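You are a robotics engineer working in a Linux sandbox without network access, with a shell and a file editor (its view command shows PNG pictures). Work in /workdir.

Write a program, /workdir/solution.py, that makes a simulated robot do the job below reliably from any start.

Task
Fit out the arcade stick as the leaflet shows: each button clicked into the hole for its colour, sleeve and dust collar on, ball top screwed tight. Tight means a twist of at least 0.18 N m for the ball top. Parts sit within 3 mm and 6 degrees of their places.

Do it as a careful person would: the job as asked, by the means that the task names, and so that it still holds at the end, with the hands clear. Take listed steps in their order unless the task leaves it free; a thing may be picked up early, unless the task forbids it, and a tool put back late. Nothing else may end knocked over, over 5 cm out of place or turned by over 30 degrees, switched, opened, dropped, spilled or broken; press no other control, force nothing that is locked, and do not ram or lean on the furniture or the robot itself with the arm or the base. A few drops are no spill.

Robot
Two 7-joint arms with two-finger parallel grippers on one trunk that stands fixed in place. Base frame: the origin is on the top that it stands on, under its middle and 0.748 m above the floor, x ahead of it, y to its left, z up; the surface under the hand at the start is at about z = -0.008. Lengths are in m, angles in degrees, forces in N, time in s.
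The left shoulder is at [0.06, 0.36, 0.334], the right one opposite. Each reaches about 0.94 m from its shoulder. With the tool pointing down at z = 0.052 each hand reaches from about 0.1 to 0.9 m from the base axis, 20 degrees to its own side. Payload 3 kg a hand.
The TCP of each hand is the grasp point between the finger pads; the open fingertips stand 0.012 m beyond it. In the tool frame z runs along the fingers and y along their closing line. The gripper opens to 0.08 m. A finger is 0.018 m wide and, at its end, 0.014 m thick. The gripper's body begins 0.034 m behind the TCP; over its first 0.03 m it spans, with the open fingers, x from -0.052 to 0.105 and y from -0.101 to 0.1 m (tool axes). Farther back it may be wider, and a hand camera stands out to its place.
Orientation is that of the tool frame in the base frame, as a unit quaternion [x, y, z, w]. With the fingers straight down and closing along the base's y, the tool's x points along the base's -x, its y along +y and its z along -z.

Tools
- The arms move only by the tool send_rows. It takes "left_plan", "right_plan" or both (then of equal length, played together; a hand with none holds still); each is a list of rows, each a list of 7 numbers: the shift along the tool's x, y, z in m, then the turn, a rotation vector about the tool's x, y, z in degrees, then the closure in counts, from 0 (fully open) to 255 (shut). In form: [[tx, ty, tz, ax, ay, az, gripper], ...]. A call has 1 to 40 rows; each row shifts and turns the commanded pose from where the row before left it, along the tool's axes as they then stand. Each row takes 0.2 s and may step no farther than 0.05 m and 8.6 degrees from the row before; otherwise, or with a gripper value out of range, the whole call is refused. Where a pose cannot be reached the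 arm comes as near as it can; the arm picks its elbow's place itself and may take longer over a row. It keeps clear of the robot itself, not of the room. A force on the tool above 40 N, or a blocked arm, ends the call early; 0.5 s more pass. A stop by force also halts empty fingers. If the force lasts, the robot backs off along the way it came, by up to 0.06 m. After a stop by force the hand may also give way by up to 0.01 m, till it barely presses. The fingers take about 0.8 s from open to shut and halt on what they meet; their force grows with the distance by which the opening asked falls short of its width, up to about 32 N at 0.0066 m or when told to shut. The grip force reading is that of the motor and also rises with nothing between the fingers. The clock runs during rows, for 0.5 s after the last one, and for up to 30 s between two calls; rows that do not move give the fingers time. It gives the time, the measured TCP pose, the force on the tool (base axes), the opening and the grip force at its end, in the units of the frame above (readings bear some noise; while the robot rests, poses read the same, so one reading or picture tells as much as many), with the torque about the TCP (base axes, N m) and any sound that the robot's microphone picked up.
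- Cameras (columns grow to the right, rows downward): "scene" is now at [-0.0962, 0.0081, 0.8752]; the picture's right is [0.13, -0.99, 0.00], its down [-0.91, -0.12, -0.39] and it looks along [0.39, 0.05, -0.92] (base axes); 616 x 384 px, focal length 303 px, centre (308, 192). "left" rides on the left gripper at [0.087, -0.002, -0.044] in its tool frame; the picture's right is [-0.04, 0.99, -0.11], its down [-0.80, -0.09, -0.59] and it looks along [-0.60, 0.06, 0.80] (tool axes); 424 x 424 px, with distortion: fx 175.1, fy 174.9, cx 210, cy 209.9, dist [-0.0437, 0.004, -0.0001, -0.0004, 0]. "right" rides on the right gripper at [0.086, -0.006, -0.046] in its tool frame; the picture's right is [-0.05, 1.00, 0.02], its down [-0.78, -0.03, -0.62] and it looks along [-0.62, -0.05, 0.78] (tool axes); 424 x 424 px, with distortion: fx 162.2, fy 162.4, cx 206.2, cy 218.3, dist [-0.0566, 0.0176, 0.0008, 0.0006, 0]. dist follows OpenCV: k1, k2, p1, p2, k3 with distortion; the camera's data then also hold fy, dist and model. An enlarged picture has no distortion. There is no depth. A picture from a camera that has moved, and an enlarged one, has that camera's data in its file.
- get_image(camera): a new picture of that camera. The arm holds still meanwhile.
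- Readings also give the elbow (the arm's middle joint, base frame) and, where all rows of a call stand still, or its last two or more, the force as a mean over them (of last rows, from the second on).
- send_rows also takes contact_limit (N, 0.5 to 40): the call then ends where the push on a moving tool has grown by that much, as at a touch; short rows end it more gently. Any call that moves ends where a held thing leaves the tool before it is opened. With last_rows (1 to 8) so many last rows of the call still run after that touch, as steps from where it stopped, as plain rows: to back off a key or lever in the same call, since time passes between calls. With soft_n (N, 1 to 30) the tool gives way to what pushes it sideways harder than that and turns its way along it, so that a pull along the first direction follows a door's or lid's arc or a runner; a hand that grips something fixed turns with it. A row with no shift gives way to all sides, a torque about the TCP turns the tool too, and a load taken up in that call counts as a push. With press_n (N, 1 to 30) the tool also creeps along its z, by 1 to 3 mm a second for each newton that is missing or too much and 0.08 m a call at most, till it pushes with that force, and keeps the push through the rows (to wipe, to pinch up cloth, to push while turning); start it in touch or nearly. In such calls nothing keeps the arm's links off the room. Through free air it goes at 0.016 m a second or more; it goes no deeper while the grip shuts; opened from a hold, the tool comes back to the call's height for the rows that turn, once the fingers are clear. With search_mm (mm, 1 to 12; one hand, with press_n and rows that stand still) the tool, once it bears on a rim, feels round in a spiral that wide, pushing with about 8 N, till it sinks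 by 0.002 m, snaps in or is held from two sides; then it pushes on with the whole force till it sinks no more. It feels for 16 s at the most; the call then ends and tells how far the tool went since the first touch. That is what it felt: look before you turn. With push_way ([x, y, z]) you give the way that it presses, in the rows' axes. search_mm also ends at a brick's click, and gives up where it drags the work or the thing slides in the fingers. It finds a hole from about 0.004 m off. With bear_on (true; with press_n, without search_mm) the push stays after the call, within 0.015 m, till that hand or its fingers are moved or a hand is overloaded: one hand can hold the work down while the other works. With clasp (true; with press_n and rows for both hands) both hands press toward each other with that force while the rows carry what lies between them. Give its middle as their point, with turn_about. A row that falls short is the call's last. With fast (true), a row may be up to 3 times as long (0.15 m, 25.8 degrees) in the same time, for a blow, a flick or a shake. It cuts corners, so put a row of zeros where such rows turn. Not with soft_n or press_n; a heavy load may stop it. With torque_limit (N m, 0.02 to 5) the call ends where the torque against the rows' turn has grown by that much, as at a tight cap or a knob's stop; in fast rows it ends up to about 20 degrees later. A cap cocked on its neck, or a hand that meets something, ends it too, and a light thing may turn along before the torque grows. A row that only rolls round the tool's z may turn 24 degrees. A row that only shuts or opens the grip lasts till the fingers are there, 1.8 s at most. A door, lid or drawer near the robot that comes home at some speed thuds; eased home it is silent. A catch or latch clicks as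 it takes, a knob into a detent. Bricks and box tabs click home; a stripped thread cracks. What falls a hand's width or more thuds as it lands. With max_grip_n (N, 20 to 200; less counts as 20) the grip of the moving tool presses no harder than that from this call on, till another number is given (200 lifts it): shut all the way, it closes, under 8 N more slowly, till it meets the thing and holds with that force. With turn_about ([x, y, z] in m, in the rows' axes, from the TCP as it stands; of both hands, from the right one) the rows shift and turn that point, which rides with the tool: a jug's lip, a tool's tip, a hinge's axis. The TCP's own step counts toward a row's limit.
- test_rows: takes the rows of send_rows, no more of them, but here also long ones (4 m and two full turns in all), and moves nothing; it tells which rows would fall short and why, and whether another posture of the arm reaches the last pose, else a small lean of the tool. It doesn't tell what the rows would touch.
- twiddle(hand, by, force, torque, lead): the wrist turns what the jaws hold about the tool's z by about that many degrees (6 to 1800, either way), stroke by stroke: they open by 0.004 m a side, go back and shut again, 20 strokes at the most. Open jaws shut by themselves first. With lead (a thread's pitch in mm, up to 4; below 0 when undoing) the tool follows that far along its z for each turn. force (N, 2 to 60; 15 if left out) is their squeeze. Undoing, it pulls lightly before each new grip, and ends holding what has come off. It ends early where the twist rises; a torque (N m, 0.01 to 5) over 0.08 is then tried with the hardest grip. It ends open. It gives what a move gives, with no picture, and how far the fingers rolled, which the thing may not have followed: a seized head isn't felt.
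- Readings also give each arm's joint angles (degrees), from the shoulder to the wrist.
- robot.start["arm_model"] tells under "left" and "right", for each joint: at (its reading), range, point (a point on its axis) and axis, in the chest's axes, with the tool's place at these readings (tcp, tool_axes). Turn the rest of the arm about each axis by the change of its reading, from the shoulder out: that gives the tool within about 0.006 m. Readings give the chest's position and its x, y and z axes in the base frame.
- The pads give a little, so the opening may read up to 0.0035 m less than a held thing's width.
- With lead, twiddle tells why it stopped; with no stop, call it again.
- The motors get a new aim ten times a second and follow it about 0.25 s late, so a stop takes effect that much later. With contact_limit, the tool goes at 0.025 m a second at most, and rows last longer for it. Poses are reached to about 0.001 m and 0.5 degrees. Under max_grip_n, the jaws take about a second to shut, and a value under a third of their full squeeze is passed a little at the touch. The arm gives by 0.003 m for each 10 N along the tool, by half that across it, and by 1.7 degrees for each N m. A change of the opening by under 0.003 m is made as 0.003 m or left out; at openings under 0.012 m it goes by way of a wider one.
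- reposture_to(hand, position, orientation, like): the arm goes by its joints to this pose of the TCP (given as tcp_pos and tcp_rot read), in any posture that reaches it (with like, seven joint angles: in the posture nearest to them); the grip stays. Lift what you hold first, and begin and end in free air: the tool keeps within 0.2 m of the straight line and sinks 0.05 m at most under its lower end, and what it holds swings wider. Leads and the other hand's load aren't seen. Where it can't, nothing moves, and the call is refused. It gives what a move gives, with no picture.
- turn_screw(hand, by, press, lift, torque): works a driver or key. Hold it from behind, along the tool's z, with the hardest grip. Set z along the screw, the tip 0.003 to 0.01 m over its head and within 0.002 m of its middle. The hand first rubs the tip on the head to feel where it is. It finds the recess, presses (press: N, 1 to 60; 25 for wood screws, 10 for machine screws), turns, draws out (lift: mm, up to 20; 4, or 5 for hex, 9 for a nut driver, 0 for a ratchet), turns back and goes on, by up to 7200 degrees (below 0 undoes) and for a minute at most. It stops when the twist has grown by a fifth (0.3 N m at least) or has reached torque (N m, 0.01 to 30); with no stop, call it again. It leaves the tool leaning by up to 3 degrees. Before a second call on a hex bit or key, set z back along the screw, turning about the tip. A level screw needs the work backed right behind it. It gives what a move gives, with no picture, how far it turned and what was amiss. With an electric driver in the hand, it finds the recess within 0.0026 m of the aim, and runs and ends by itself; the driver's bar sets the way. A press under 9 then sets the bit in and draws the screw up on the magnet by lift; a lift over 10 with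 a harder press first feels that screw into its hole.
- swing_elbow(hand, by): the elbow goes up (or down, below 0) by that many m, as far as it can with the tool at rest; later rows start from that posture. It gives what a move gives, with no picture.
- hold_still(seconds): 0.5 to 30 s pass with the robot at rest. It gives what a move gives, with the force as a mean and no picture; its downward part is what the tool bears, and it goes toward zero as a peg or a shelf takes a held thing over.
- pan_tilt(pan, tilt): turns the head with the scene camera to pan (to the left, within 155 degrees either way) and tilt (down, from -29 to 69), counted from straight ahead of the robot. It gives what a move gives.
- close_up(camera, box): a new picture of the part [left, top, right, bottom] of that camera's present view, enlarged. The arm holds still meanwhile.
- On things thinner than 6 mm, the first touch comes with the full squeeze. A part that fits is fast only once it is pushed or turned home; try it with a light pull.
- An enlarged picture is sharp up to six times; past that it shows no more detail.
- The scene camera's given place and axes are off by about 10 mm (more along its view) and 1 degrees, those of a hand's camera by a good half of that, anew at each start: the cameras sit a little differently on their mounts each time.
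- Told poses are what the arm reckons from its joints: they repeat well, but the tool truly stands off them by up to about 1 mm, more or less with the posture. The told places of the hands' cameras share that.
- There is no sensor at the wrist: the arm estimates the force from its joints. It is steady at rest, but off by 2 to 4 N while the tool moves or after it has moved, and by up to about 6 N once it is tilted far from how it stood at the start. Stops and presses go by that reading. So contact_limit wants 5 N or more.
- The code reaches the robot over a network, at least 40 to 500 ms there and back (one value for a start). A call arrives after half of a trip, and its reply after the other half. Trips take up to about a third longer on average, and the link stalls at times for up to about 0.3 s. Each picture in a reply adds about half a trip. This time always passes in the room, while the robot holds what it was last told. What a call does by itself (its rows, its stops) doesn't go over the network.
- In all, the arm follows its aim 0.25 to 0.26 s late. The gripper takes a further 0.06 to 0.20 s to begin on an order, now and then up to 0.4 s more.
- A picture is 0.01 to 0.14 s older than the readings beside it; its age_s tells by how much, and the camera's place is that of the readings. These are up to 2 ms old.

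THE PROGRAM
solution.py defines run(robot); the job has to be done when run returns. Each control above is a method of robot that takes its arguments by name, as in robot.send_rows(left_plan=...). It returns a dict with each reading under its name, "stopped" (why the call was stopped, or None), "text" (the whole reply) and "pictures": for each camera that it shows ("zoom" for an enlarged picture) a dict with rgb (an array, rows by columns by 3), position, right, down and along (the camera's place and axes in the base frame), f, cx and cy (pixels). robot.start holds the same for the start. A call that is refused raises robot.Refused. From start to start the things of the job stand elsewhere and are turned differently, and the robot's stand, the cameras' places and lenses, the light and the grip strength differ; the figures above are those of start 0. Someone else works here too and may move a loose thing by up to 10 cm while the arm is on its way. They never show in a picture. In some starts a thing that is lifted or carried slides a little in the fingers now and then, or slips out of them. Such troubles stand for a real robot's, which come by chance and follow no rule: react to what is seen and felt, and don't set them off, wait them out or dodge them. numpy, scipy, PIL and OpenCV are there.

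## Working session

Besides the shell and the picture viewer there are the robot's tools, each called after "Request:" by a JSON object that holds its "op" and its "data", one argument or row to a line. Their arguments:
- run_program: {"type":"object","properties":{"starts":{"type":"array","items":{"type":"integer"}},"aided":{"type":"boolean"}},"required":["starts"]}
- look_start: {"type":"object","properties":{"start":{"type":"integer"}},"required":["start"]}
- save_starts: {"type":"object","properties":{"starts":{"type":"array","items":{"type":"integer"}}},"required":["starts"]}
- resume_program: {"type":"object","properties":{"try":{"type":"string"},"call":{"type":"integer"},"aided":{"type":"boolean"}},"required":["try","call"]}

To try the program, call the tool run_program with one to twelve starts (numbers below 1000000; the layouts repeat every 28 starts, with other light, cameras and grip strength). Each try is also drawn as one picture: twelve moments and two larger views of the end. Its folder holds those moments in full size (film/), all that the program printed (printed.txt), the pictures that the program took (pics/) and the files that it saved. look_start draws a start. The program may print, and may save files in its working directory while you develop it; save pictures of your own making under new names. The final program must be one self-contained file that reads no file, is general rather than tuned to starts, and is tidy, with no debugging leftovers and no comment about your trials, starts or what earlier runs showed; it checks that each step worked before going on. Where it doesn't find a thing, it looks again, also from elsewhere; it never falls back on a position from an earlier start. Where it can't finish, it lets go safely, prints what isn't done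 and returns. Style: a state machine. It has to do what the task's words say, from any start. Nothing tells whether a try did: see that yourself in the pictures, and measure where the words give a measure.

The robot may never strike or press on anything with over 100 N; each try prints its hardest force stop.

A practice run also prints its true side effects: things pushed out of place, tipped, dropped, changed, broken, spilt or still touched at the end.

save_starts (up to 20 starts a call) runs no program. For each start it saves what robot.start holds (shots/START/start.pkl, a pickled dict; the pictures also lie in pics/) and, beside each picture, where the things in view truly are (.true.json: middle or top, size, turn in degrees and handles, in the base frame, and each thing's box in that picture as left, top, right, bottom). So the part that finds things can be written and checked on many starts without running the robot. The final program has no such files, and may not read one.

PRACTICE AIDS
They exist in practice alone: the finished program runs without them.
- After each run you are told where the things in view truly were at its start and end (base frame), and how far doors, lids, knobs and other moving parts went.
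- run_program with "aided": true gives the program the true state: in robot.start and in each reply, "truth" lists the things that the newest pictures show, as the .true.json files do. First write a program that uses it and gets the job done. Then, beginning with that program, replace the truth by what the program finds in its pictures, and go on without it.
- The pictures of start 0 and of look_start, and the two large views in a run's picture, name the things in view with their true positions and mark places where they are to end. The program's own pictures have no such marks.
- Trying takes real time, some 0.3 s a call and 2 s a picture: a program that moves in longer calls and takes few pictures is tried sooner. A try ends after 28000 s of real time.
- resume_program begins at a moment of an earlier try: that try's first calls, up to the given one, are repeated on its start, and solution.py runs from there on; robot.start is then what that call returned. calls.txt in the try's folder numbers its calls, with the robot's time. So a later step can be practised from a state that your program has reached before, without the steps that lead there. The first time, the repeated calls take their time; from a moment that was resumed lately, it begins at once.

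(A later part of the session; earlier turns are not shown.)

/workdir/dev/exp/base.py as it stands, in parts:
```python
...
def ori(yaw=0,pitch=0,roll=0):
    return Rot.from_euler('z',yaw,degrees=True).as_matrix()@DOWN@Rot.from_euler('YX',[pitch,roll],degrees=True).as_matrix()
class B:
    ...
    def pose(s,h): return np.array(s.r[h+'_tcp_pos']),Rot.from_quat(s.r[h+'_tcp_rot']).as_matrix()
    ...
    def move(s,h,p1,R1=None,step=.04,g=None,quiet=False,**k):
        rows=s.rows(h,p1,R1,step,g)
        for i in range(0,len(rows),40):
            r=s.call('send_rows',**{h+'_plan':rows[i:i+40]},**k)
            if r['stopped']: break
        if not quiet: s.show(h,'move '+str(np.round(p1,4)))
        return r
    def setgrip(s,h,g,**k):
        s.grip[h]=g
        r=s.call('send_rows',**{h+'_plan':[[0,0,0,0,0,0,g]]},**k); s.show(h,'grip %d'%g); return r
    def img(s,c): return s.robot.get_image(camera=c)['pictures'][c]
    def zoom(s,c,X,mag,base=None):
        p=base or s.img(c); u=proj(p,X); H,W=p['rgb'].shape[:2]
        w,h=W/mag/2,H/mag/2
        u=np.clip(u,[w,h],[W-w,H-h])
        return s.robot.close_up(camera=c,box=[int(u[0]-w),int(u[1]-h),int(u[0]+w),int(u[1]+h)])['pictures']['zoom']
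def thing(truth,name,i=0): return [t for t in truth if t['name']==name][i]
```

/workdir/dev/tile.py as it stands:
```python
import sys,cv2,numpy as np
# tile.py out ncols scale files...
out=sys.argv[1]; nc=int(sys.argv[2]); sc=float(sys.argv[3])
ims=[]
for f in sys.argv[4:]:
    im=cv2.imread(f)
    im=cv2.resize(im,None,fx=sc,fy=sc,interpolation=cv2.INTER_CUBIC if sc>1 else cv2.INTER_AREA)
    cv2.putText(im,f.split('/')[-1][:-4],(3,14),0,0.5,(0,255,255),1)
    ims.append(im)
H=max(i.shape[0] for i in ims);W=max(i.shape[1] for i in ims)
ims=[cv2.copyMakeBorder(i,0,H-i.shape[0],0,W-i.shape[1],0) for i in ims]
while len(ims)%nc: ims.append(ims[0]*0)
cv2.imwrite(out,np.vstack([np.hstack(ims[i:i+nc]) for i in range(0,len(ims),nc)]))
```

```bash
cd /workdir && head -6 runs/005_start3/printed.txt | cut -c1-200; ls runs/005_start3/pics/*.png | tail -n +4 | tr '\n' ' '; python3 dev/tile.py dev/t.png 4 1 $(ls runs/005_start3/pics/*.png | tail -n +4)
```

```text
/workdir/runs/005_start3 ['.link', 'solution.py', 'printed.txt', 'pics']
move [0.45 0.33 0.42] t 1.8 left [0.4496, 0.3295, 0.4201] [-0.001, 1.0, -0.002, 0.001] F [1.7, -0.3, 1.6] M [0.1, 0.04, -0.24] op 0.0801 0.1 q [5.5, -30.6, -1.0, 135.8, -0.3, 74.7, 4.9] None ["left jo
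move [ 0.45 -0.33  0.42] t 3.4 right [0.4489, -0.3304, 0.42] [-0.001, 1.0, 0.0, 0.002] F [-1.1, 0.1, -0.2] M [0.07, -0.13, -0.13] op 0.0801 0.1 q [1.6, -30.8, 2.3, 136.0, 1.2, 74.6, 3.2] None ["right 
grip 0 t 4.1 left [0.45, 0.3295, 0.4199] [-0.001, 1.0, 0.0, -0.001] F [1.4, 0.0, -0.1] M [0.11, 0.14, -0.22] op 0.0801 0.0 q [5.5, -30.4, -0.9, 135.7, -0.5, 74.9, 4.9] None ["left joints allow a turn 
grip 0 t 5.0 left [0.45, 0.3295, 0.4199] [-0.001, 1.0, 0.0, -0.001] F [1.4, 0.0, -0.1] M [0.11, 0.14, -0.22] op 0.0801 0.1 q [5.5, -30.4, -0.9, 135.6, -0.5, 74.9, 4.9] None ["left joints allow a turn 
grip 0 t 5.8 left [0.45, 0.3295, 0.4199] [-0.001, 1.0, 0.0, -0.001] F [1.5, 0.0, 0.0] M [0.11, 0.15, -0.22] op 0.0801 0.0 q [5.5, -30.4, -0.9, 135.6, -0.5, 74.9, 4.9] None ["left joints allow a turn a
runs/005_start3/pics/008_left.png runs/005_start3/pics/011_left.png runs/005_start3/pics/012_left.png runs/005_start3/pics/013_zoom.png runs/005_start3/pics/017_right.png runs/005_start3/pics/018_right.png runs/005_start3/pics/019_zoom.png runs/005_start3/pics/020_right.png runs/005_start3/pics/021_zoom.png runs/005_start3/pics/023_right.png runs/005_start3/pics/024_zoom.png runs/005_start3/pics/025_right.png runs/005_start3/pics/026_zoom.png runs/005_start3/pics/029_right.png runs/005_start3/pics/030_zoom.png runs/005_start3/pics/031_left.png runs/005_start3/pics/033_right.png runs/005_start3/pics/034_zoom.png runs/005_start3/pics/035_left.png runs/005_start3/pics/038_right.png runs/005_start3/pics/039_zoom.png runs/005_start3/pics/040_right.png runs/005_start3/pics/041_zoom.png 
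```

View /workdir/dev/t.png

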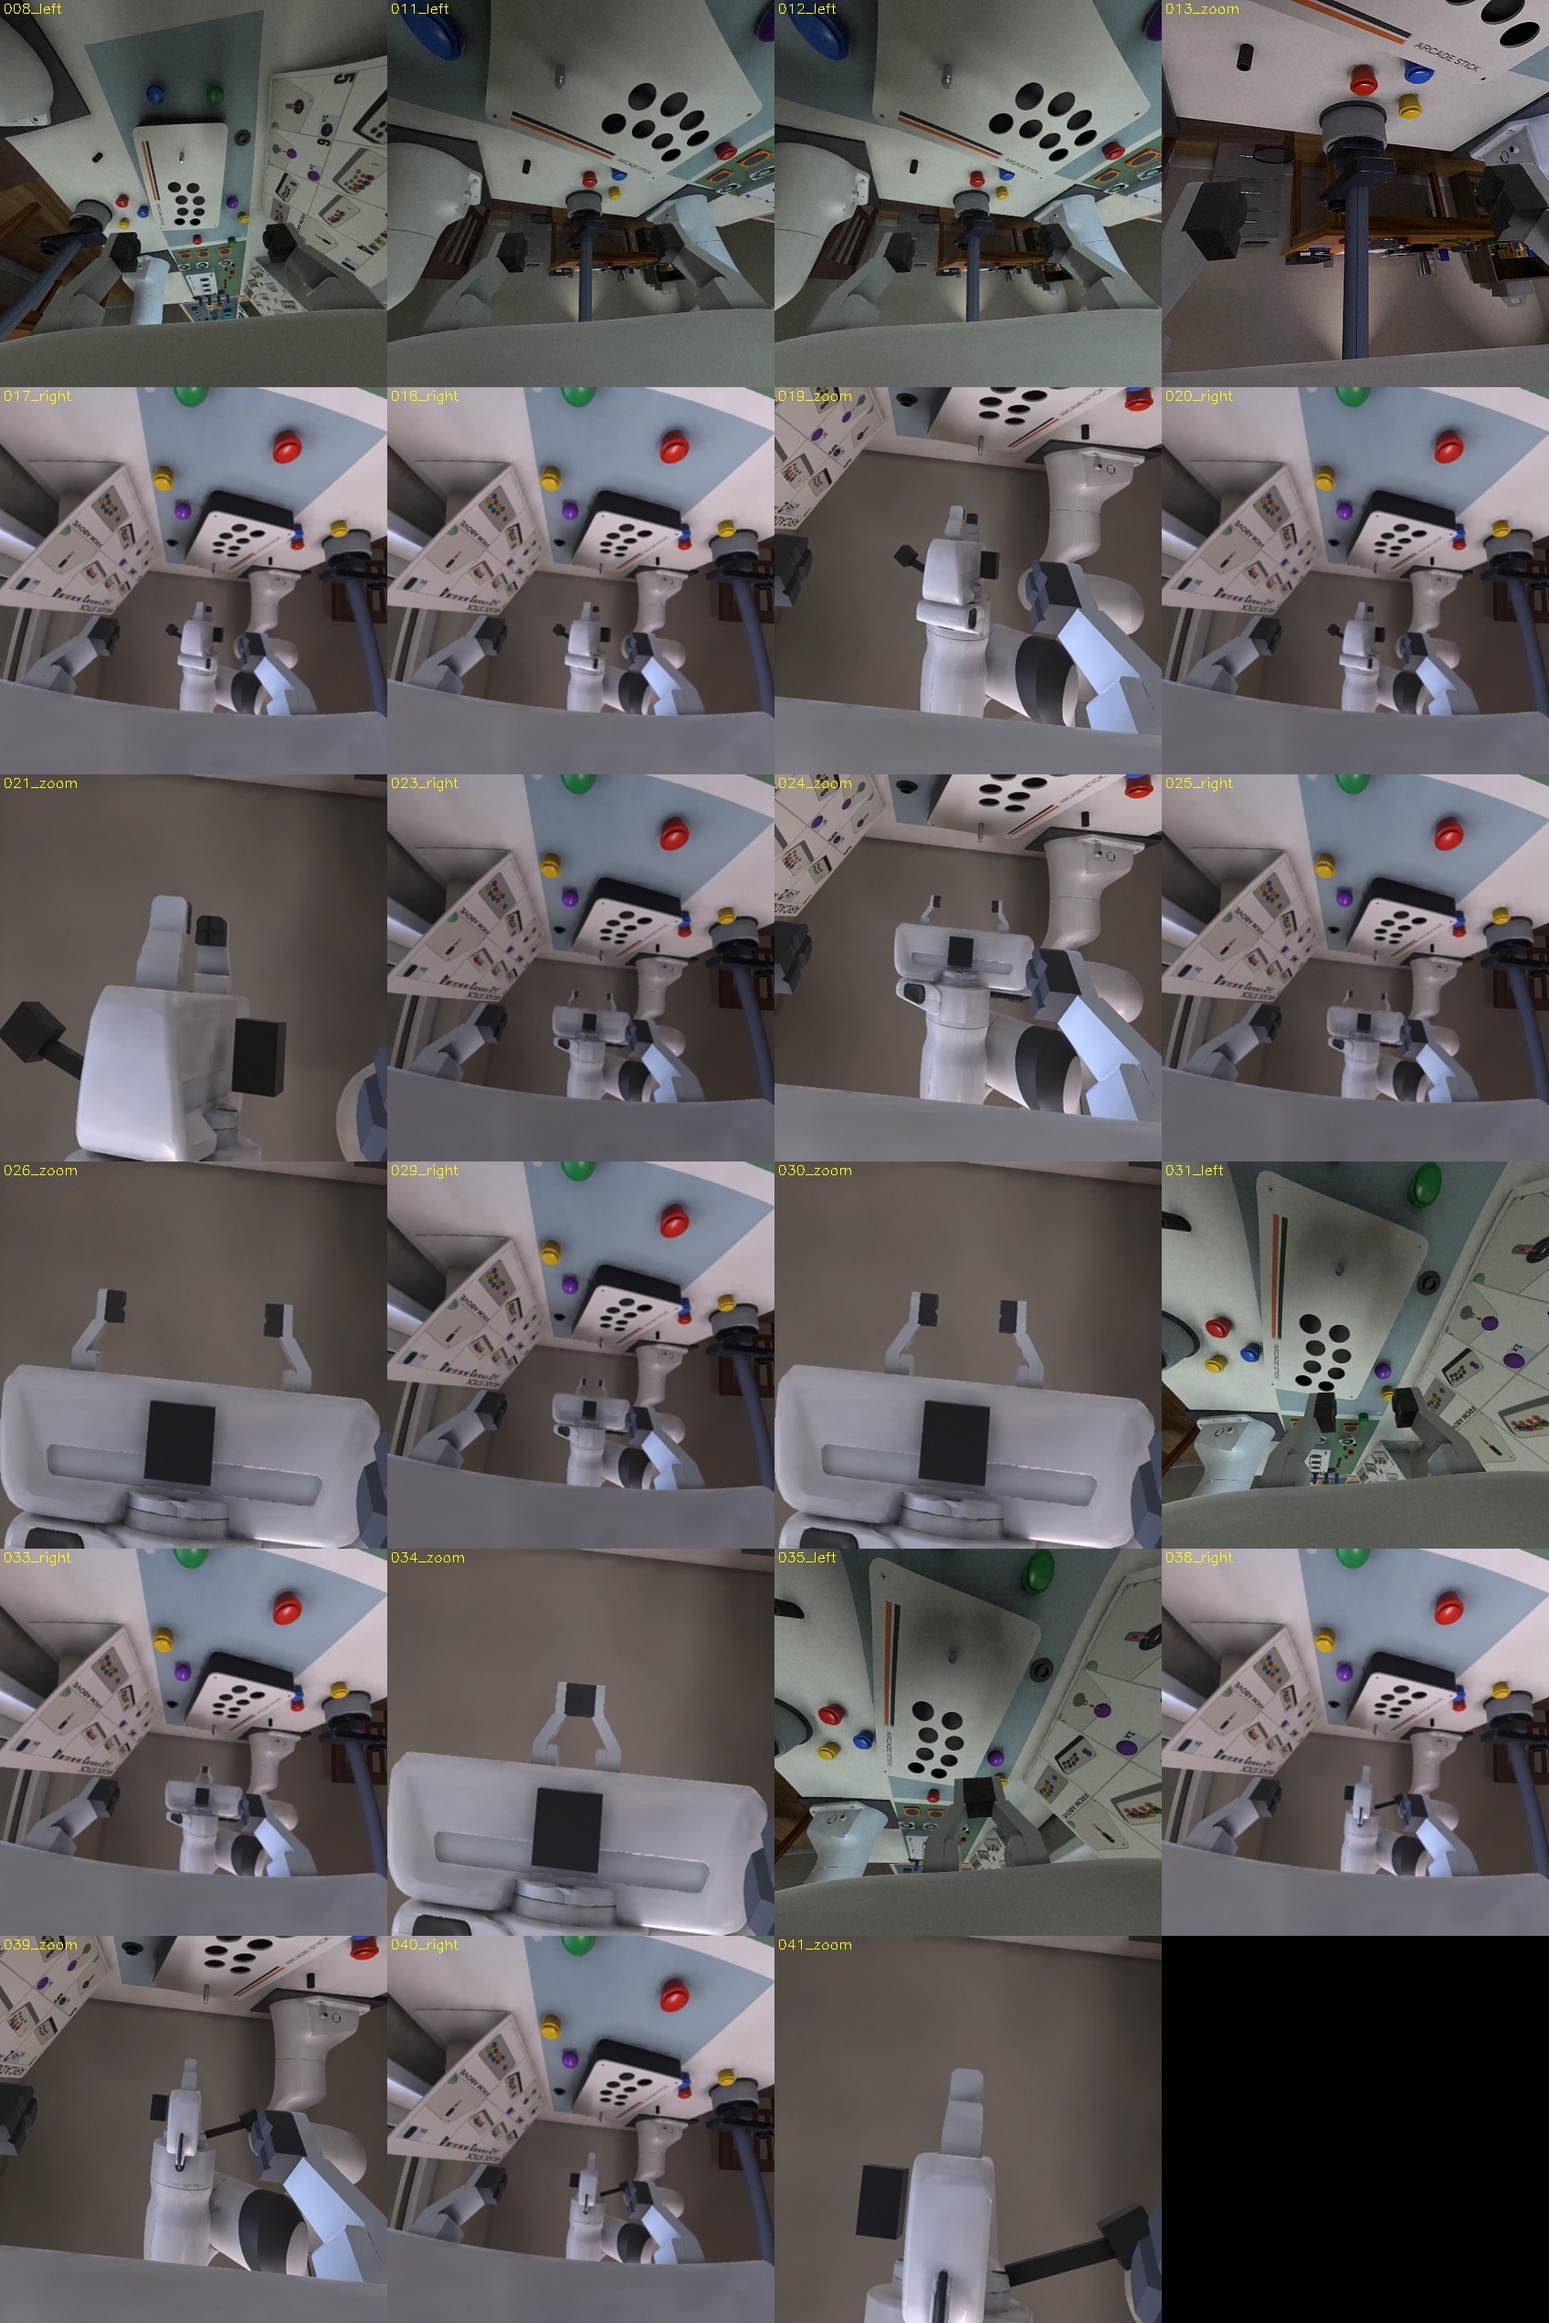

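```bash
cd /workdir && cat > dev/exp/e2.py <<'E'
def run(robot):
    b=B(robot); T=robot.start['truth']; data={}
    b.move('left',[.45,.33,.40],ori(),quiet=True)
    b.move('right',[.45,-.33,.40],ori(),quiet=True)
    c=np.array([.325,0.0,.045])
    views=[]
    for h,yaws in (('left',(-110,-50,10,60)),('right',(110,50,-10,-60))):
        for i,yaw in enumerate(yaws):
            for z in (.12,.2):
                b.move(h,[c[0],c[1],z],ori(yaw),quiet=True)
                p=b.img(h); views.append((h,b.pose(h),p,b.zoom(h,c,1.5 if z<.15 else 2,p)))
        b.move(h,[.45,.33 if h=='left' else -.33,.40],ori(),quiet=True)
    data['views']=views
    # shaft side view
    sh=np.array([.345,.145,.065])
    b.move('left',[.345,.22,.2],ori(-90),quiet=True)
    b.move('left',[.345,.19,.11],ori(-90,-30))
    p=b.img('left'); data['shaft']=b.zoom('left',sh,5,p)
    b.move('left',[.345,.22,.2],ori(-90),quiet=True)
    b.move('right',[.35,-.2,.25],ori(90,-45),quiet=True)
    b.move('right',[.35,-.02,.235],ori(90,-60))
    for n,i,yaw in (('blue arcade button',1,-90),('shaft sleeve',0,-150),('dust collar',0,0)):
        t=thing(T,n,i); P=np.array(t['centre']); top=t['foot_top_z'][1]
        zg=top+.012-(.011 if 'button' in n else .008 if 'sleeve' in n else .006)
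        b.move('left',[P[0],P[1],.15],ori(yaw),g=80,quiet=True)
        b.move('left',[P[0],P[1],zg+.03],ori(yaw),quiet=True)
        data[n+' pre']=(b.pose('left'),b.zoom('left',P,3))
        b.move('left',[P[0],P[1],zg],ori(yaw),contact_limit=8)
        b.setgrip('left',255)
        b.move('left',[P[0],P[1],.15],ori(yaw),quiet=True)
        b.move('left',[.35,.07,.2],ori(80-180*(yaw<0)))
        data[n+' own']=(b.pose('left'),b.zoom('left',b.pose('left')[0]-[0,0,.012],3))
        data[n]=(b.pose('left'),b.zoom('right',b.pose('left')[0]-[0,0,.012],6))
        b.move('left',[P[0],P[1],.15],ori(yaw),quiet=True)
        b.move('left',[P[0],P[1],zg+.01],ori(yaw),quiet=True)
        b.move('left',[P[0],P[1],zg-.004],ori(yaw),contact_limit=5)
        b.setgrip('left',80)
        b.move('left',[P[0],P[1],.15],ori(yaw),quiet=True)
    pickle.dump(data,open('data.pkl','wb'))
E
cat dev/exp/base.py dev/exp/e2.py > solution.py
```

```text
(no output)
```

Request:
{"op": "run_program", "data": {
  "starts": [3],
  "aided": true
}}

```text
start 3: the program ran to its end; ended at 108 s after 110 calls; force stops 0; side effects: none; picture: runs/006_start3/film.png
truly, at the start (base frame, m): arcade stick case middle [0.311, 0.057, 0.038], turned -101.0 degrees; shaft sleeve middle [0.126, 0.171, 0.007], turned 100.0 degrees; dust collar middle [0.47, 0.132, -0.001], turned 45.0 degrees; red arcade button middle [0.12, 0.031, 0.008], turned -16.0 degrees; blue arcade button middle [0.161, -0.023, 0.008], turned 110.0 degrees; green arcade button middle [0.416, 0.237, 0.008], turned 36.0 degrees; yellow arcade button middle [0.46, -0.133, 0.008], turned -176.0 degrees; green arcade button middle [0.415, -0.26, 0.008], turned 162.0 degrees; yellow arcade button middle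 [0.077, -0.059, 0.008], turned -99.0 degrees; red arcade button middle [0.29, -0.208, 0.008], turned 152.0 degrees; blue arcade button middle [0.307, 0.263, 0.008], turned -151.0 degrees; ball top middle [0.429, -0.053, 0.011], turned -14.0 degrees; arcade stick leaflet middle [0.619, 0.051, 0.12], turned -91.0 degrees; dust filter middle [0.384, -0.335, -0.003], turned -90.0 degrees; white fan middle [0.378, -0.423, 0.001], turned -64.0 degrees; thumb nut middle [0.411, -0.472, 0.0], turned 128.0 degrees
truly, at the end (base frame, m): arcade stick case middle [0.311, 0.057, 0.038], turned -101.0 degrees; shaft sleeve middle [0.126, 0.171, 0.007], turned 100.0 degrees; dust collar middle [0.471, 0.131, -0.001], turned 45.0 degrees; red arcade button middle [0.12, 0.031, 0.008], turned -16.0 degrees; blue arcade button middle [0.161, -0.023, 0.008], turned 110.0 degrees; green arcade button middle [0.416, 0.237, 0.008], turned 36.0 degrees; yellow arcade button middle [0.46, -0.133, 0.008], turned -176.0 degrees; yellow arcade button middle [0.077, -0.059, 0.008], turned -99.0 degrees; red arcade button middle [0.29, -0.208, 0.008], turned 152.0 degrees; blue arcade button middle [0.307, 0.263, 0.008], turned -151.0 degrees; ball top middle [0.429, -0.053, 0.011], turned -14.0 degrees; arcade stick leaflet middle [0.619, 0.051, 0.12], turned -91.0 degrees; dust filter middle [0.293, -0.327, -0.003], turned -88.0 degrees; dust filter middle [0.384, -0.335, -0.003], turned -90.0 degrees; dust filter middle [0.218, -0.317, -0.003], turned -89.0 degrees
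 (row 1: joint 2, 4 at its end (1 is at the shoulder); short by 0.028 m and 6.0 degrees)', "left joints allow a turn about the tool's z of: [80.0, -240.0]", 'hardest press of base, trunk or arm so far: 32 N', 'stops so far: 3']
grip 80 t 83.6 left [0.2672, 0.2111, 0.1553] [0.805, 0.594, 0.0, -0.004] F [1.8, 2.0, -0.4] M [-0.12, 0.03, -0.11] op 0.0554 0.1 q [-21.1, -98.4, 84.3, 173.7, 84.7, 99.2, -122.0] None ["left joints allow a turn about the tool's z of: [80.0, -240.0]", 'hardest press of base, trunk or arm so far: 32 N', 'stops so far: 3']
move [0.47  0.132 0.011] t 92.9 left [0.4691, 0.1315, 0.0117] [0.002, 1.0, 0.0, 0.001] F [0.8, -1.7, 1.4] M [0.21, 0.14, 0.07] op 0.0554 0.1 q [5.8, 29.5, 17.6, 138.6, -33.9, 15.6, 53.9] None ["left joints allow a turn about the tool's z of: [290.0, -120.0]", 'hardest press of base, trunk or arm so far: 32 N', 'stops so far: 3']
grip 255 t 94.3 left [0.4693, 0.1316, 0.0119] [0.002, 1.0, 0.0, 0.001] F [0.3, 1.5, 1.1] M [-0.06, 0.04, -0.03] op 0.0218 23.7 q [5.8, 29.5, 17.6, 138.5, -33.9, 15.6, 53.9] None ["left joints allow a turn about the tool's z of: [290.0, -120.0]", 'hardest press of base, trunk or arm so far: 32 N', 'stops so far: 3']
move [0.35 0.07 0.2 ] t 98.7 left [0.3502, 0.0708, 0.2] [-0.64, 0.768, 0.0, 0.0] F [1.1, 1.0, 0.1] M [-0.08, 0.16, -0.03] op 0.0218 24.3 q [-2.2, -16.0, 49.2, 152.5, 19.2, 39.6, 110.5] None ["left joints allow a turn about the tool's z of: [330.0, -40.0]", 'hardest press of base, trunk or arm so far: 32 N', 'stops so far: 3']
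move [0.47  0.132 0.007] t 105.1 left [0.4702, 0.1319, 0.0114] [0.0, 1.0, -0.001, -0.002] F [0.8, 0.4, 0.8] M [-0.04, 0.16, -0.13] op 0.0218 24.2 q [4.2, 29.9, 18.9, 138.2, -34.8, 16.1, 54.4] stopped in row 1 (left hand): the force on the tool changed by as much as was asked; the commanded pose now lies on the row's line, as far along as the tool got ["left joints allow a turn about the tool's z of: [290.0, -120.0]", 'hardest press of base, trunk or arm so far: 32 N', 'stops so far: 3', "stopped in row 1 (left hand): the force on the tool changed by as much as was asked; the commanded pose now lies on the row's line, as far along as the tool got"]
grip 80 t 106.2 left [0.4701, 0.1319, 0.0113] [0.0, 1.0, -0.001, -0.002] F [0.8, 0.4, 0.9] M [-0.04, 0.15, -0.14] op 0.0549 0.0 q [4.1, 30.0, 18.9, 138.2, -34.8, 16.1, 54.4] None ["left joints allow a turn about the tool's z of: [290.0, -120.0]", 'hardest press of base, trunk or arm so far: 32 N', 'stops so far: 3']
```

```bash
cd /workdir && sed -e "s/\[\"left joints allow[^]]*\]\",\?//" -e 's/M \[[^]]*\]//' runs/006_start3/printed.txt | cut -c1-430 | head -13
```

```text
move [0.345 0.19  0.11 ] t 48.1 left [0.4223, 0.2964, 0.3327] [0.207, 0.978, -0.022, 0.022] F [0.9, 0.3, 0.0]  op 0.0801 0.0 q [29.2, -35.6, -18.9, 151.5, -9.7, 60.4, -5.9] stopped in row 3 (left hand): the arm was blocked (forearm on something outside); the commanded pose is now the measured one  'the left forearm leant on something, up to 33 N', 'hardest press of base, trunk or arm so far: 32 N', 'stops so far: 2', 'stopped 
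move [ 0.35  -0.02   0.235] t 55.5 right [0.3504, -0.0209, 0.2351] [-0.611, 0.615, 0.355, 0.35] F [-1.2, -1.0, -1.2]  op 0.0801 0.0 q [117.7, -54.7, -93.3, 166.1, -18.2, -10.1, -59.0] None ["right joints allow a turn about the tool's z of: [350.0, -290.0]", 'the left forearm leant on something, up to 17 N', 'hardest press of base, trunk or arm so far: 32 N', 'stops so far: 3']
move [0.307 0.263 0.024] t 61.9 left [0.3071, 0.2632, 0.0241] [0.706, 0.708, -0.001, 0.002] F [-0.1, 0.6, 0.6]  op 0.0551 0.0 q [-57.9, -51.9, 113.5, 166.0, 102.4, 47.6, -130.5] None  'hardest press of base, trunk or arm so far: 32 N', 'stops so far: 3']
grip 255 t 62.9 left [0.3072, 0.2634, 0.0241] [0.707, 0.708, -0.004, -0.002] F [0.7, 0.0, -0.4]  op 0.0333 24.0 q [-58.2, -51.8, 113.3, 165.9, 101.7, 48.0, -130.4] None  'hardest press of base, trunk or arm so far: 32 N', 'stops so far: 3']
move [0.35 0.07 0.2 ] t 66.0 left [0.349, 0.0701, 0.2005] [0.767, 0.641, -0.001, 0.001] F [0.6, 1.7, 0.6]  op 0.0333 24.1 q [-35.0, -61.0, 79.9, 147.3, 65.6, 71.0, -101.0] None  'hardest press of base, trunk or arm so far: 32 N', 'stops so far: 3']
move [0.307 0.263 0.02 ] t 70.8 left [0.3066, 0.2626, 0.0237] [0.709, 0.705, -0.001, -0.002] F [1.6, 0.9, 0.6]  op 0.0333 24.4 q [-57.9, -51.9, 113.6, 165.9, 101.8, 47.7, -130.4] stopped in row 1 (left hand): the force on the tool changed by as much as was asked; the commanded pose now lies on the row's line, as far along as the tool got  'hardest press of base, trunk or arm so far: 32 N', 'stops so far: 3', "stopped in row 1 
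grip 80 t 71.8 left [0.3066, 0.2626, 0.0237] [0.709, 0.705, -0.001, -0.002] F [1.4, 1.0, 0.7]  op 0.0543 0.0 q [-57.9, -51.9, 113.6, 165.9, 101.9, 47.7, -130.4] None  'hardest press of base, trunk or arm so far: 32 N', 'stops so far: 3']
move [0.126 0.171 0.025] t 76.2 left [0.2945, 0.2548, 0.15] [0.736, 0.677, -0.001, -0.001] F [0.7, 2.1, -0.6]  op 0.0543 0.0 q [-32.5, -98.5, 85.9, 173.9, 86.7, 99.0, -121.1] None ['left hand out of reach, approached as far as the arm can: row 1 (row 1: joint 2, 4 at its end (1 is at the shoulder); short by 0.028 m and 7.0 degrees)', "left joints allow a turn about the tool's z of: [80.0, -240.0]", 'hardest press of base, trun
grip 255 t 77.6 left [0.2946, 0.2549, 0.1499] [0.736, 0.677, -0.001, -0.001] F [0.7, 2.2, -0.6]  op 0.0 17.2 q [-32.5, -98.5, 85.9, 173.9, 86.8, 99.0, -121.1] None  'hardest press of base, trunk or arm so far: 32 N', 'stops so far: 3']
move [0.35 0.07 0.2 ] t 79.1 left [0.3027, 0.2227, 0.1587] [0.743, 0.669, -0.003, -0.003] F [1.2, 1.0, -0.3]  op 0.0 17.5 q [-32.8, -93.0, 82.6, 169.4, 83.0, 94.8, -118.3] None ["left hand out of reach, approached as far as the arm can: row 1 (row 1: the arm would meet the robot's body; short by 0.006 m and 0.0 degrees)", "left joints allow a turn about the tool's z of: [90.0, 0.0]", 'hardest press of base, trunk or arm so far
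move [0.126 0.171 0.021] t 82.2 left [0.2672, 0.2112, 0.1554] [0.805, 0.593, -0.002, -0.001] F [0.0, -0.3, 0.0]  op 0.0 17.9 q [-21.0, -98.4, 84.2, 173.9, 85.1, 99.2, -122.1] None ['left hand out of reach, approached as far as the arm can: row 1 (row 1: joint 2, 4 at its end (1 is at the shoulder); short by 0.028 m and 6.0 degrees)', "left joints allow a turn about the tool's z of: [80.0, -240.0]", 'hardest press of base, trun
grip 80 t 83.6 left [0.2672, 0.2111, 0.1553] [0.805, 0.594, 0.0, -0.004] F [1.8, 2.0, -0.4]  op 0.0554 0.1 q [-21.1, -98.4, 84.3, 173.7, 84.7, 99.2, -122.0] None  'hardest press of base, trunk or arm so far: 32 N', 'stops so far: 3']
move [0.47  0.132 0.011] t 92.9 left [0.4691, 0.1315, 0.0117] [0.002, 1.0, 0.0, 0.001] F [0.8, -1.7, 1.4]  op 0.0554 0.1 q [5.8, 29.5, 17.6, 138.6, -33.9, 15.6, 53.9] None  'hardest press of base, trunk or arm so far: 32 N', 'stops so far: 3']
```

```bash
cd /workdir && ls runs/006_start3/film; python3 - <<'E'
import pickle,numpy as np
from scipy.spatial.transform import Rotation as Rot
d=pickle.load(open('runs/006_start3/data.pkl','rb'))
for h,(p,R),a,z in d['views']: print(h,p,np.round(Rot.from_matrix(R@np.diag([-1,1,-1])).as_euler('ZYX',degrees=True),1))
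import cv2
ims=[d['shaft']['rgb']]+[d[k][1]['rgb'] for k in d if k not in('views','shaft') and 'sleeve' not in k]+[d['views'][0][3]['rgb']]
cv2.imwrite('dev/t2.png',np.vstack([np.hstack(ims[:4]),np.hstack(ims[4:8])])[:,:,::-1])
E
python3 dev/tile.py dev/t.png 3 0.7 runs/006_start3/film/0[1-6]*.png
```

```text
00_0s.png
01_13s.png
02_19s.png
03_33s.png
04_40s.png
05_54s.png
06_60s.png
07_72s.png
08_78s.png
09_91s.png
10_99s.png
11_108s.png
left [3.247e-01 1.000e-04 1.189e-01] [-1.105e+02  3.000e-01 -1.000e-01]
left [0.3251 0.0011 0.2002] [-110.    -0.3    0.2]
left [ 0.3253 -0.0004  0.12  ] [-49.8   0.2   0.2]
left [0.3247 0.0004 0.2006] [-50.1  -0.    0.3]
left [ 0.3247 -0.0006  0.119 ] [10.2  0.3 -0.3]
left [0.3252 0.0004 0.2004] [10.1  0.2  0. ]
left [ 3.258e-01 -1.000e-04  1.195e-01] [60.  -0.2 -0.1]
left [3.244e-01 1.000e-04 1.999e-01] [59.9 -0.2 -0.1]
right [ 3.257e-01 -3.000e-04  1.198e-01] [ 1.101e+02  2.000e-01 -1.000e-01]
right [0.3252 0.0004 0.2001] [ 1.1e+02 -1.0e-01  2.0e-01]
right [ 0.3247 -0.0008  0.1199] [49.7  0.  -0.1]
right [ 0.325  -0.0007  0.1996] [50.1 -0.3  0. ]
right [0.3255 0.0008 0.1207] [-10.1   0.1  -0. ]
right [0.3246 0.0004 0.1996] [-9.9  0.   0. ]
right [0.325  0.     0.1202] [-60.3  -0.3  -0.3]
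right [ 0.3248 -0.0012  0.2002] [-59.6   0.1   0.4]
```

View /workdir/dev/t.png

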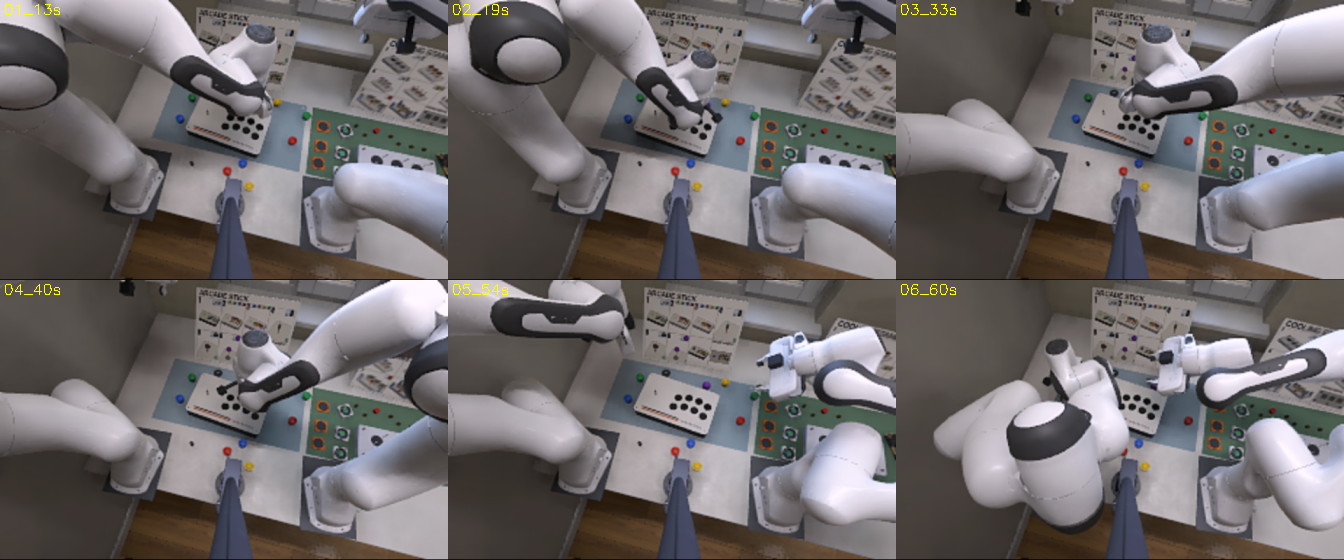

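View /workdir/dev/t2.png

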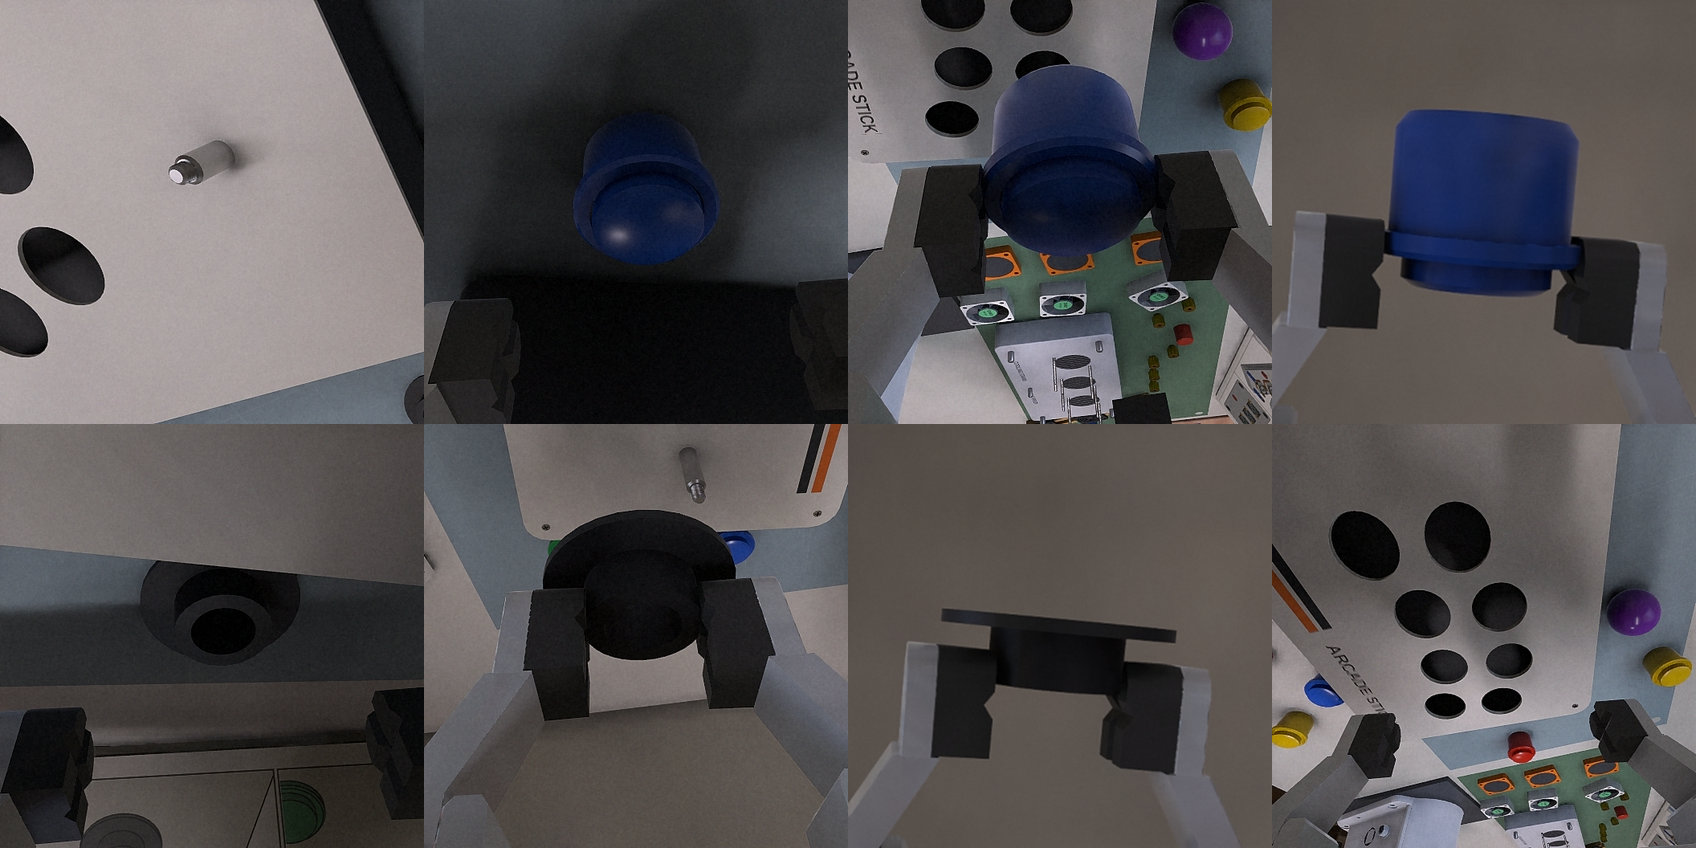

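```bash
cd /workdir && cat > dev/ba.py <<'E'
import pickle,numpy as np,cv2
from scipy.spatial.transform import Rotation as Rot
from scipy.optimize import least_squares
from scipy.ndimage import map_coordinates,gaussian_filter
np.set_printoptions(precision=4,suppress=True,linewidth=200)
d=pickle.load(open('runs/006_start3/data.pkl','rb'))
def cam(p,dl=np.zeros(6)):
    R=np.stack([p['right'],p['down'],p['along']],1)
    return p['position']+R@dl[:3],R@Rot.from_rotvec(dl[3:6]).as_matrix()
def proj(p,X,dl=np.zeros(6),fs=1):
    o,R=cam(p,dl); c=(X-o)@R
    return np.stack([p['cx']+fs*p['f']*c[...,0]/c[...,2],p['cy']+fs*p['f']*c[...,1]/c[...,2]],-1)
def samp(g,uv): return map_coordinates(g,[uv[...,1]-.5,uv[...,0]-.5],order=1,cval=np.nan)
yaw=np.radians(-101); A=np.array([[np.cos(yaw),-np.sin(yaw),0],[np.sin(yaw),np.cos(yaw),0],[0,0,1]]); C=np.array([.311,.057,.04])
obs=[]
for h,pose,full,p in d['views']:
    g=gaussian_filter(p['rgb'].astype(float).mean(2),.7)
    xs=np.arange(-.06,.17,.0005);ys=np.arange(-.06,.09,.0005)
    L=np.stack([*np.meshgrid(xs,ys),np.zeros((len(ys),len(xs)))],-1)
    im=np.nan_to_num(samp(g,proj(p,L@A.T+C)),nan=100).astype(np.float32)
    bg=cv2.morphologyEx(im,cv2.MORPH_CLOSE,np.ones((91,91)))
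    m=cv2.morphologyEx((im<.5*bg).astype(np.uint8),cv2.MORPH_OPEN,np.ones((5,5)))
    n,lab,st,ce=cv2.connectedComponentsWithStats(m)
    cs=[]
    for i in range(1,n):
        if 2300<st[i,4]<4200 and max(st[i,2:4])<76:
            c=np.array([xs[0]+ce[i,0]*.0005,ys[0]+ce[i,1]*.0005,0])
            a=np.linspace(0,2*np.pi,72,endpoint=False);U=np.stack([np.cos(a),np.sin(a),0*a],1);rr=np.arange(.0205,.012,-.0001)
            pr=samp(g,proj(p,(c+U[:,None]*rr[None,:,None])@A.T+C))
            gr=-np.gradient(gaussian_filter(pr,(0,1.5)),axis=1)
            if np.isnan(gr).any(): continue
            pk=(gr[:,1:-1]>=gr[:,2:])&(gr[:,1:-1]>gr[:,:-2])&(gr[:,1:-1]>.4*gr.max(1)[:,None])
            r=rr[1+pk.argmax(1)];P=c+U*r[:,None]
            f=least_squares(lambda x:(np.hypot(P[:,0]-x[0],P[:,1]-x[1])-x[2])*1e3,[c[0],c[1],.016],loss='soft_l1',f_scale=.2)
            cs.append([*f.x])
    obs.append(np.array(cs))
ref=[o for o in obs if len(o)==8][0]
ref=ref[np.argsort(ref[:,0])]; ref=np.array([sorted(ref[i:i+2].tolist(),key=lambda v:-v[1]) for i in range(0,8,2)]).transpose(1,0,2).reshape(8,3)
O=[]
for vi,(o,(h,pose,full,p)) in enumerate(zip(obs,d['views'])):
    for c in o:
        j=np.argmin(np.linalg.norm(ref[:,:2]-c[:2],axis=1)); O.append((vi,h=='right',j,proj(p,np.r_[c[:2],0]@A.T+C),p,c[2]))
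print(len(O))
def res(x,usef):
    H=np.c_[x[13:29].reshape(8,2),np.full(8,x[12])]@A.T+C
    return np.concatenate([(proj(p,H[j],x[6*k:6*k+6],1+x[29+k]*usef)-uv)/p['f']*np.linalg.norm(H[j]-p['position'])*1e3 for vi,k,j,uv,p,r in O]+[x[29:]])
for usef in (1,0):
    f=least_squares(res,np.r_[np.zeros(13),ref[:,:2].ravel(),0,0],args=(usef,))
    x=f.x;print('rms mm',np.sqrt(np.mean(f.fun**2)),'L',x[:3]*1e3,np.degrees(x[3:6]),'R',x[6:9]*1e3,np.degrees(x[9:12]),'z',x[12]+.04,'f',x[29:])
print(x[13:29].reshape(8,2))
r=f.fun[:-2].reshape(-1,2);vi=np.array([o[0] for o in O])
for v in range(16): print(v,(vi==v).sum(),r[vi==v].mean(0).round(2),r[vi==v].std(0).round(2),np.mean([o[5]*(cam(o[4],x[6*o[1]:6*o[1]+6])[0][2]-.04-x[12])/(o[4]['position'][2]-.04) for o in O if o[0]==v]).round(5))
pickle.dump(x,open('dev/ba3.pkl','wb'))
E
python3 dev/ba.py
```

```text
126
rms mm 0.15108991868922164 L [  5.2898  27.3631 -32.4363] [ 0.0733 -2.044   2.7064] R [  2.7937  24.014  -39.338 ] [ 0.8404 -1.9253  3.1295] z 0.08413528400909068 f [0.0099 0.0027]
rms mm 0.15718325712118286 L [  3.7224  27.197  -31.3137] [ 0.0018 -1.4105  1.8961] R [  1.2345  23.694  -39.3672] [ 0.726  -1.325   2.3157] z 0.08432125037411867 f [0. 0.]
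[[-0.0019  0.0227]
 [ 0.0396  0.0347]
 [ 0.0816  0.0331]
 [ 0.1209  0.02  ]
 [-0.0088 -0.0211]
 [ 0.0326 -0.0091]
 [ 0.0746 -0.0108]
 [ 0.114  -0.0238]]
0 8 [ 0.1  -0.06] [0.13 0.04] 0.01584
1 8 [0.18 0.01] [0.09 0.09] 0.01582
2 7 [0.1  0.06] [0.05 0.02] 0.01588
3 8 [0.1  0.05] [0.09 0.06] 0.01585
4 8 [-0.24 -0.01] [0.14 0.05] 0.01584
5 8 [-0.04 -0.09] [0.07 0.04] 0.01581
6 7 [ 0.03 -0.05] [0.05 0.02] 0.01582
7 8 [-0.21  0.09] [0.11 0.09] 0.0157
8 8 [0.11 0.17] [0.13 0.19] 0.01563
9 8 [0.27 0.25] [0.03 0.11] 0.01566
10 8 [-0.03  0.04] [0.03 0.07] 0.01583
11 8 [-0.29  0.07] [0.05 0.1 ] 0.01576
12 8 [ 0.09 -0.08] [0.03 0.09] 0.0159
13 8 [-0.01 -0.07] [0.05 0.06] 0.01582
14 8 [-0.11 -0.17] [0.03 0.05] 0.0159
15 8 [-0.02 -0.23] [0.04 0.05] 0.01583
```

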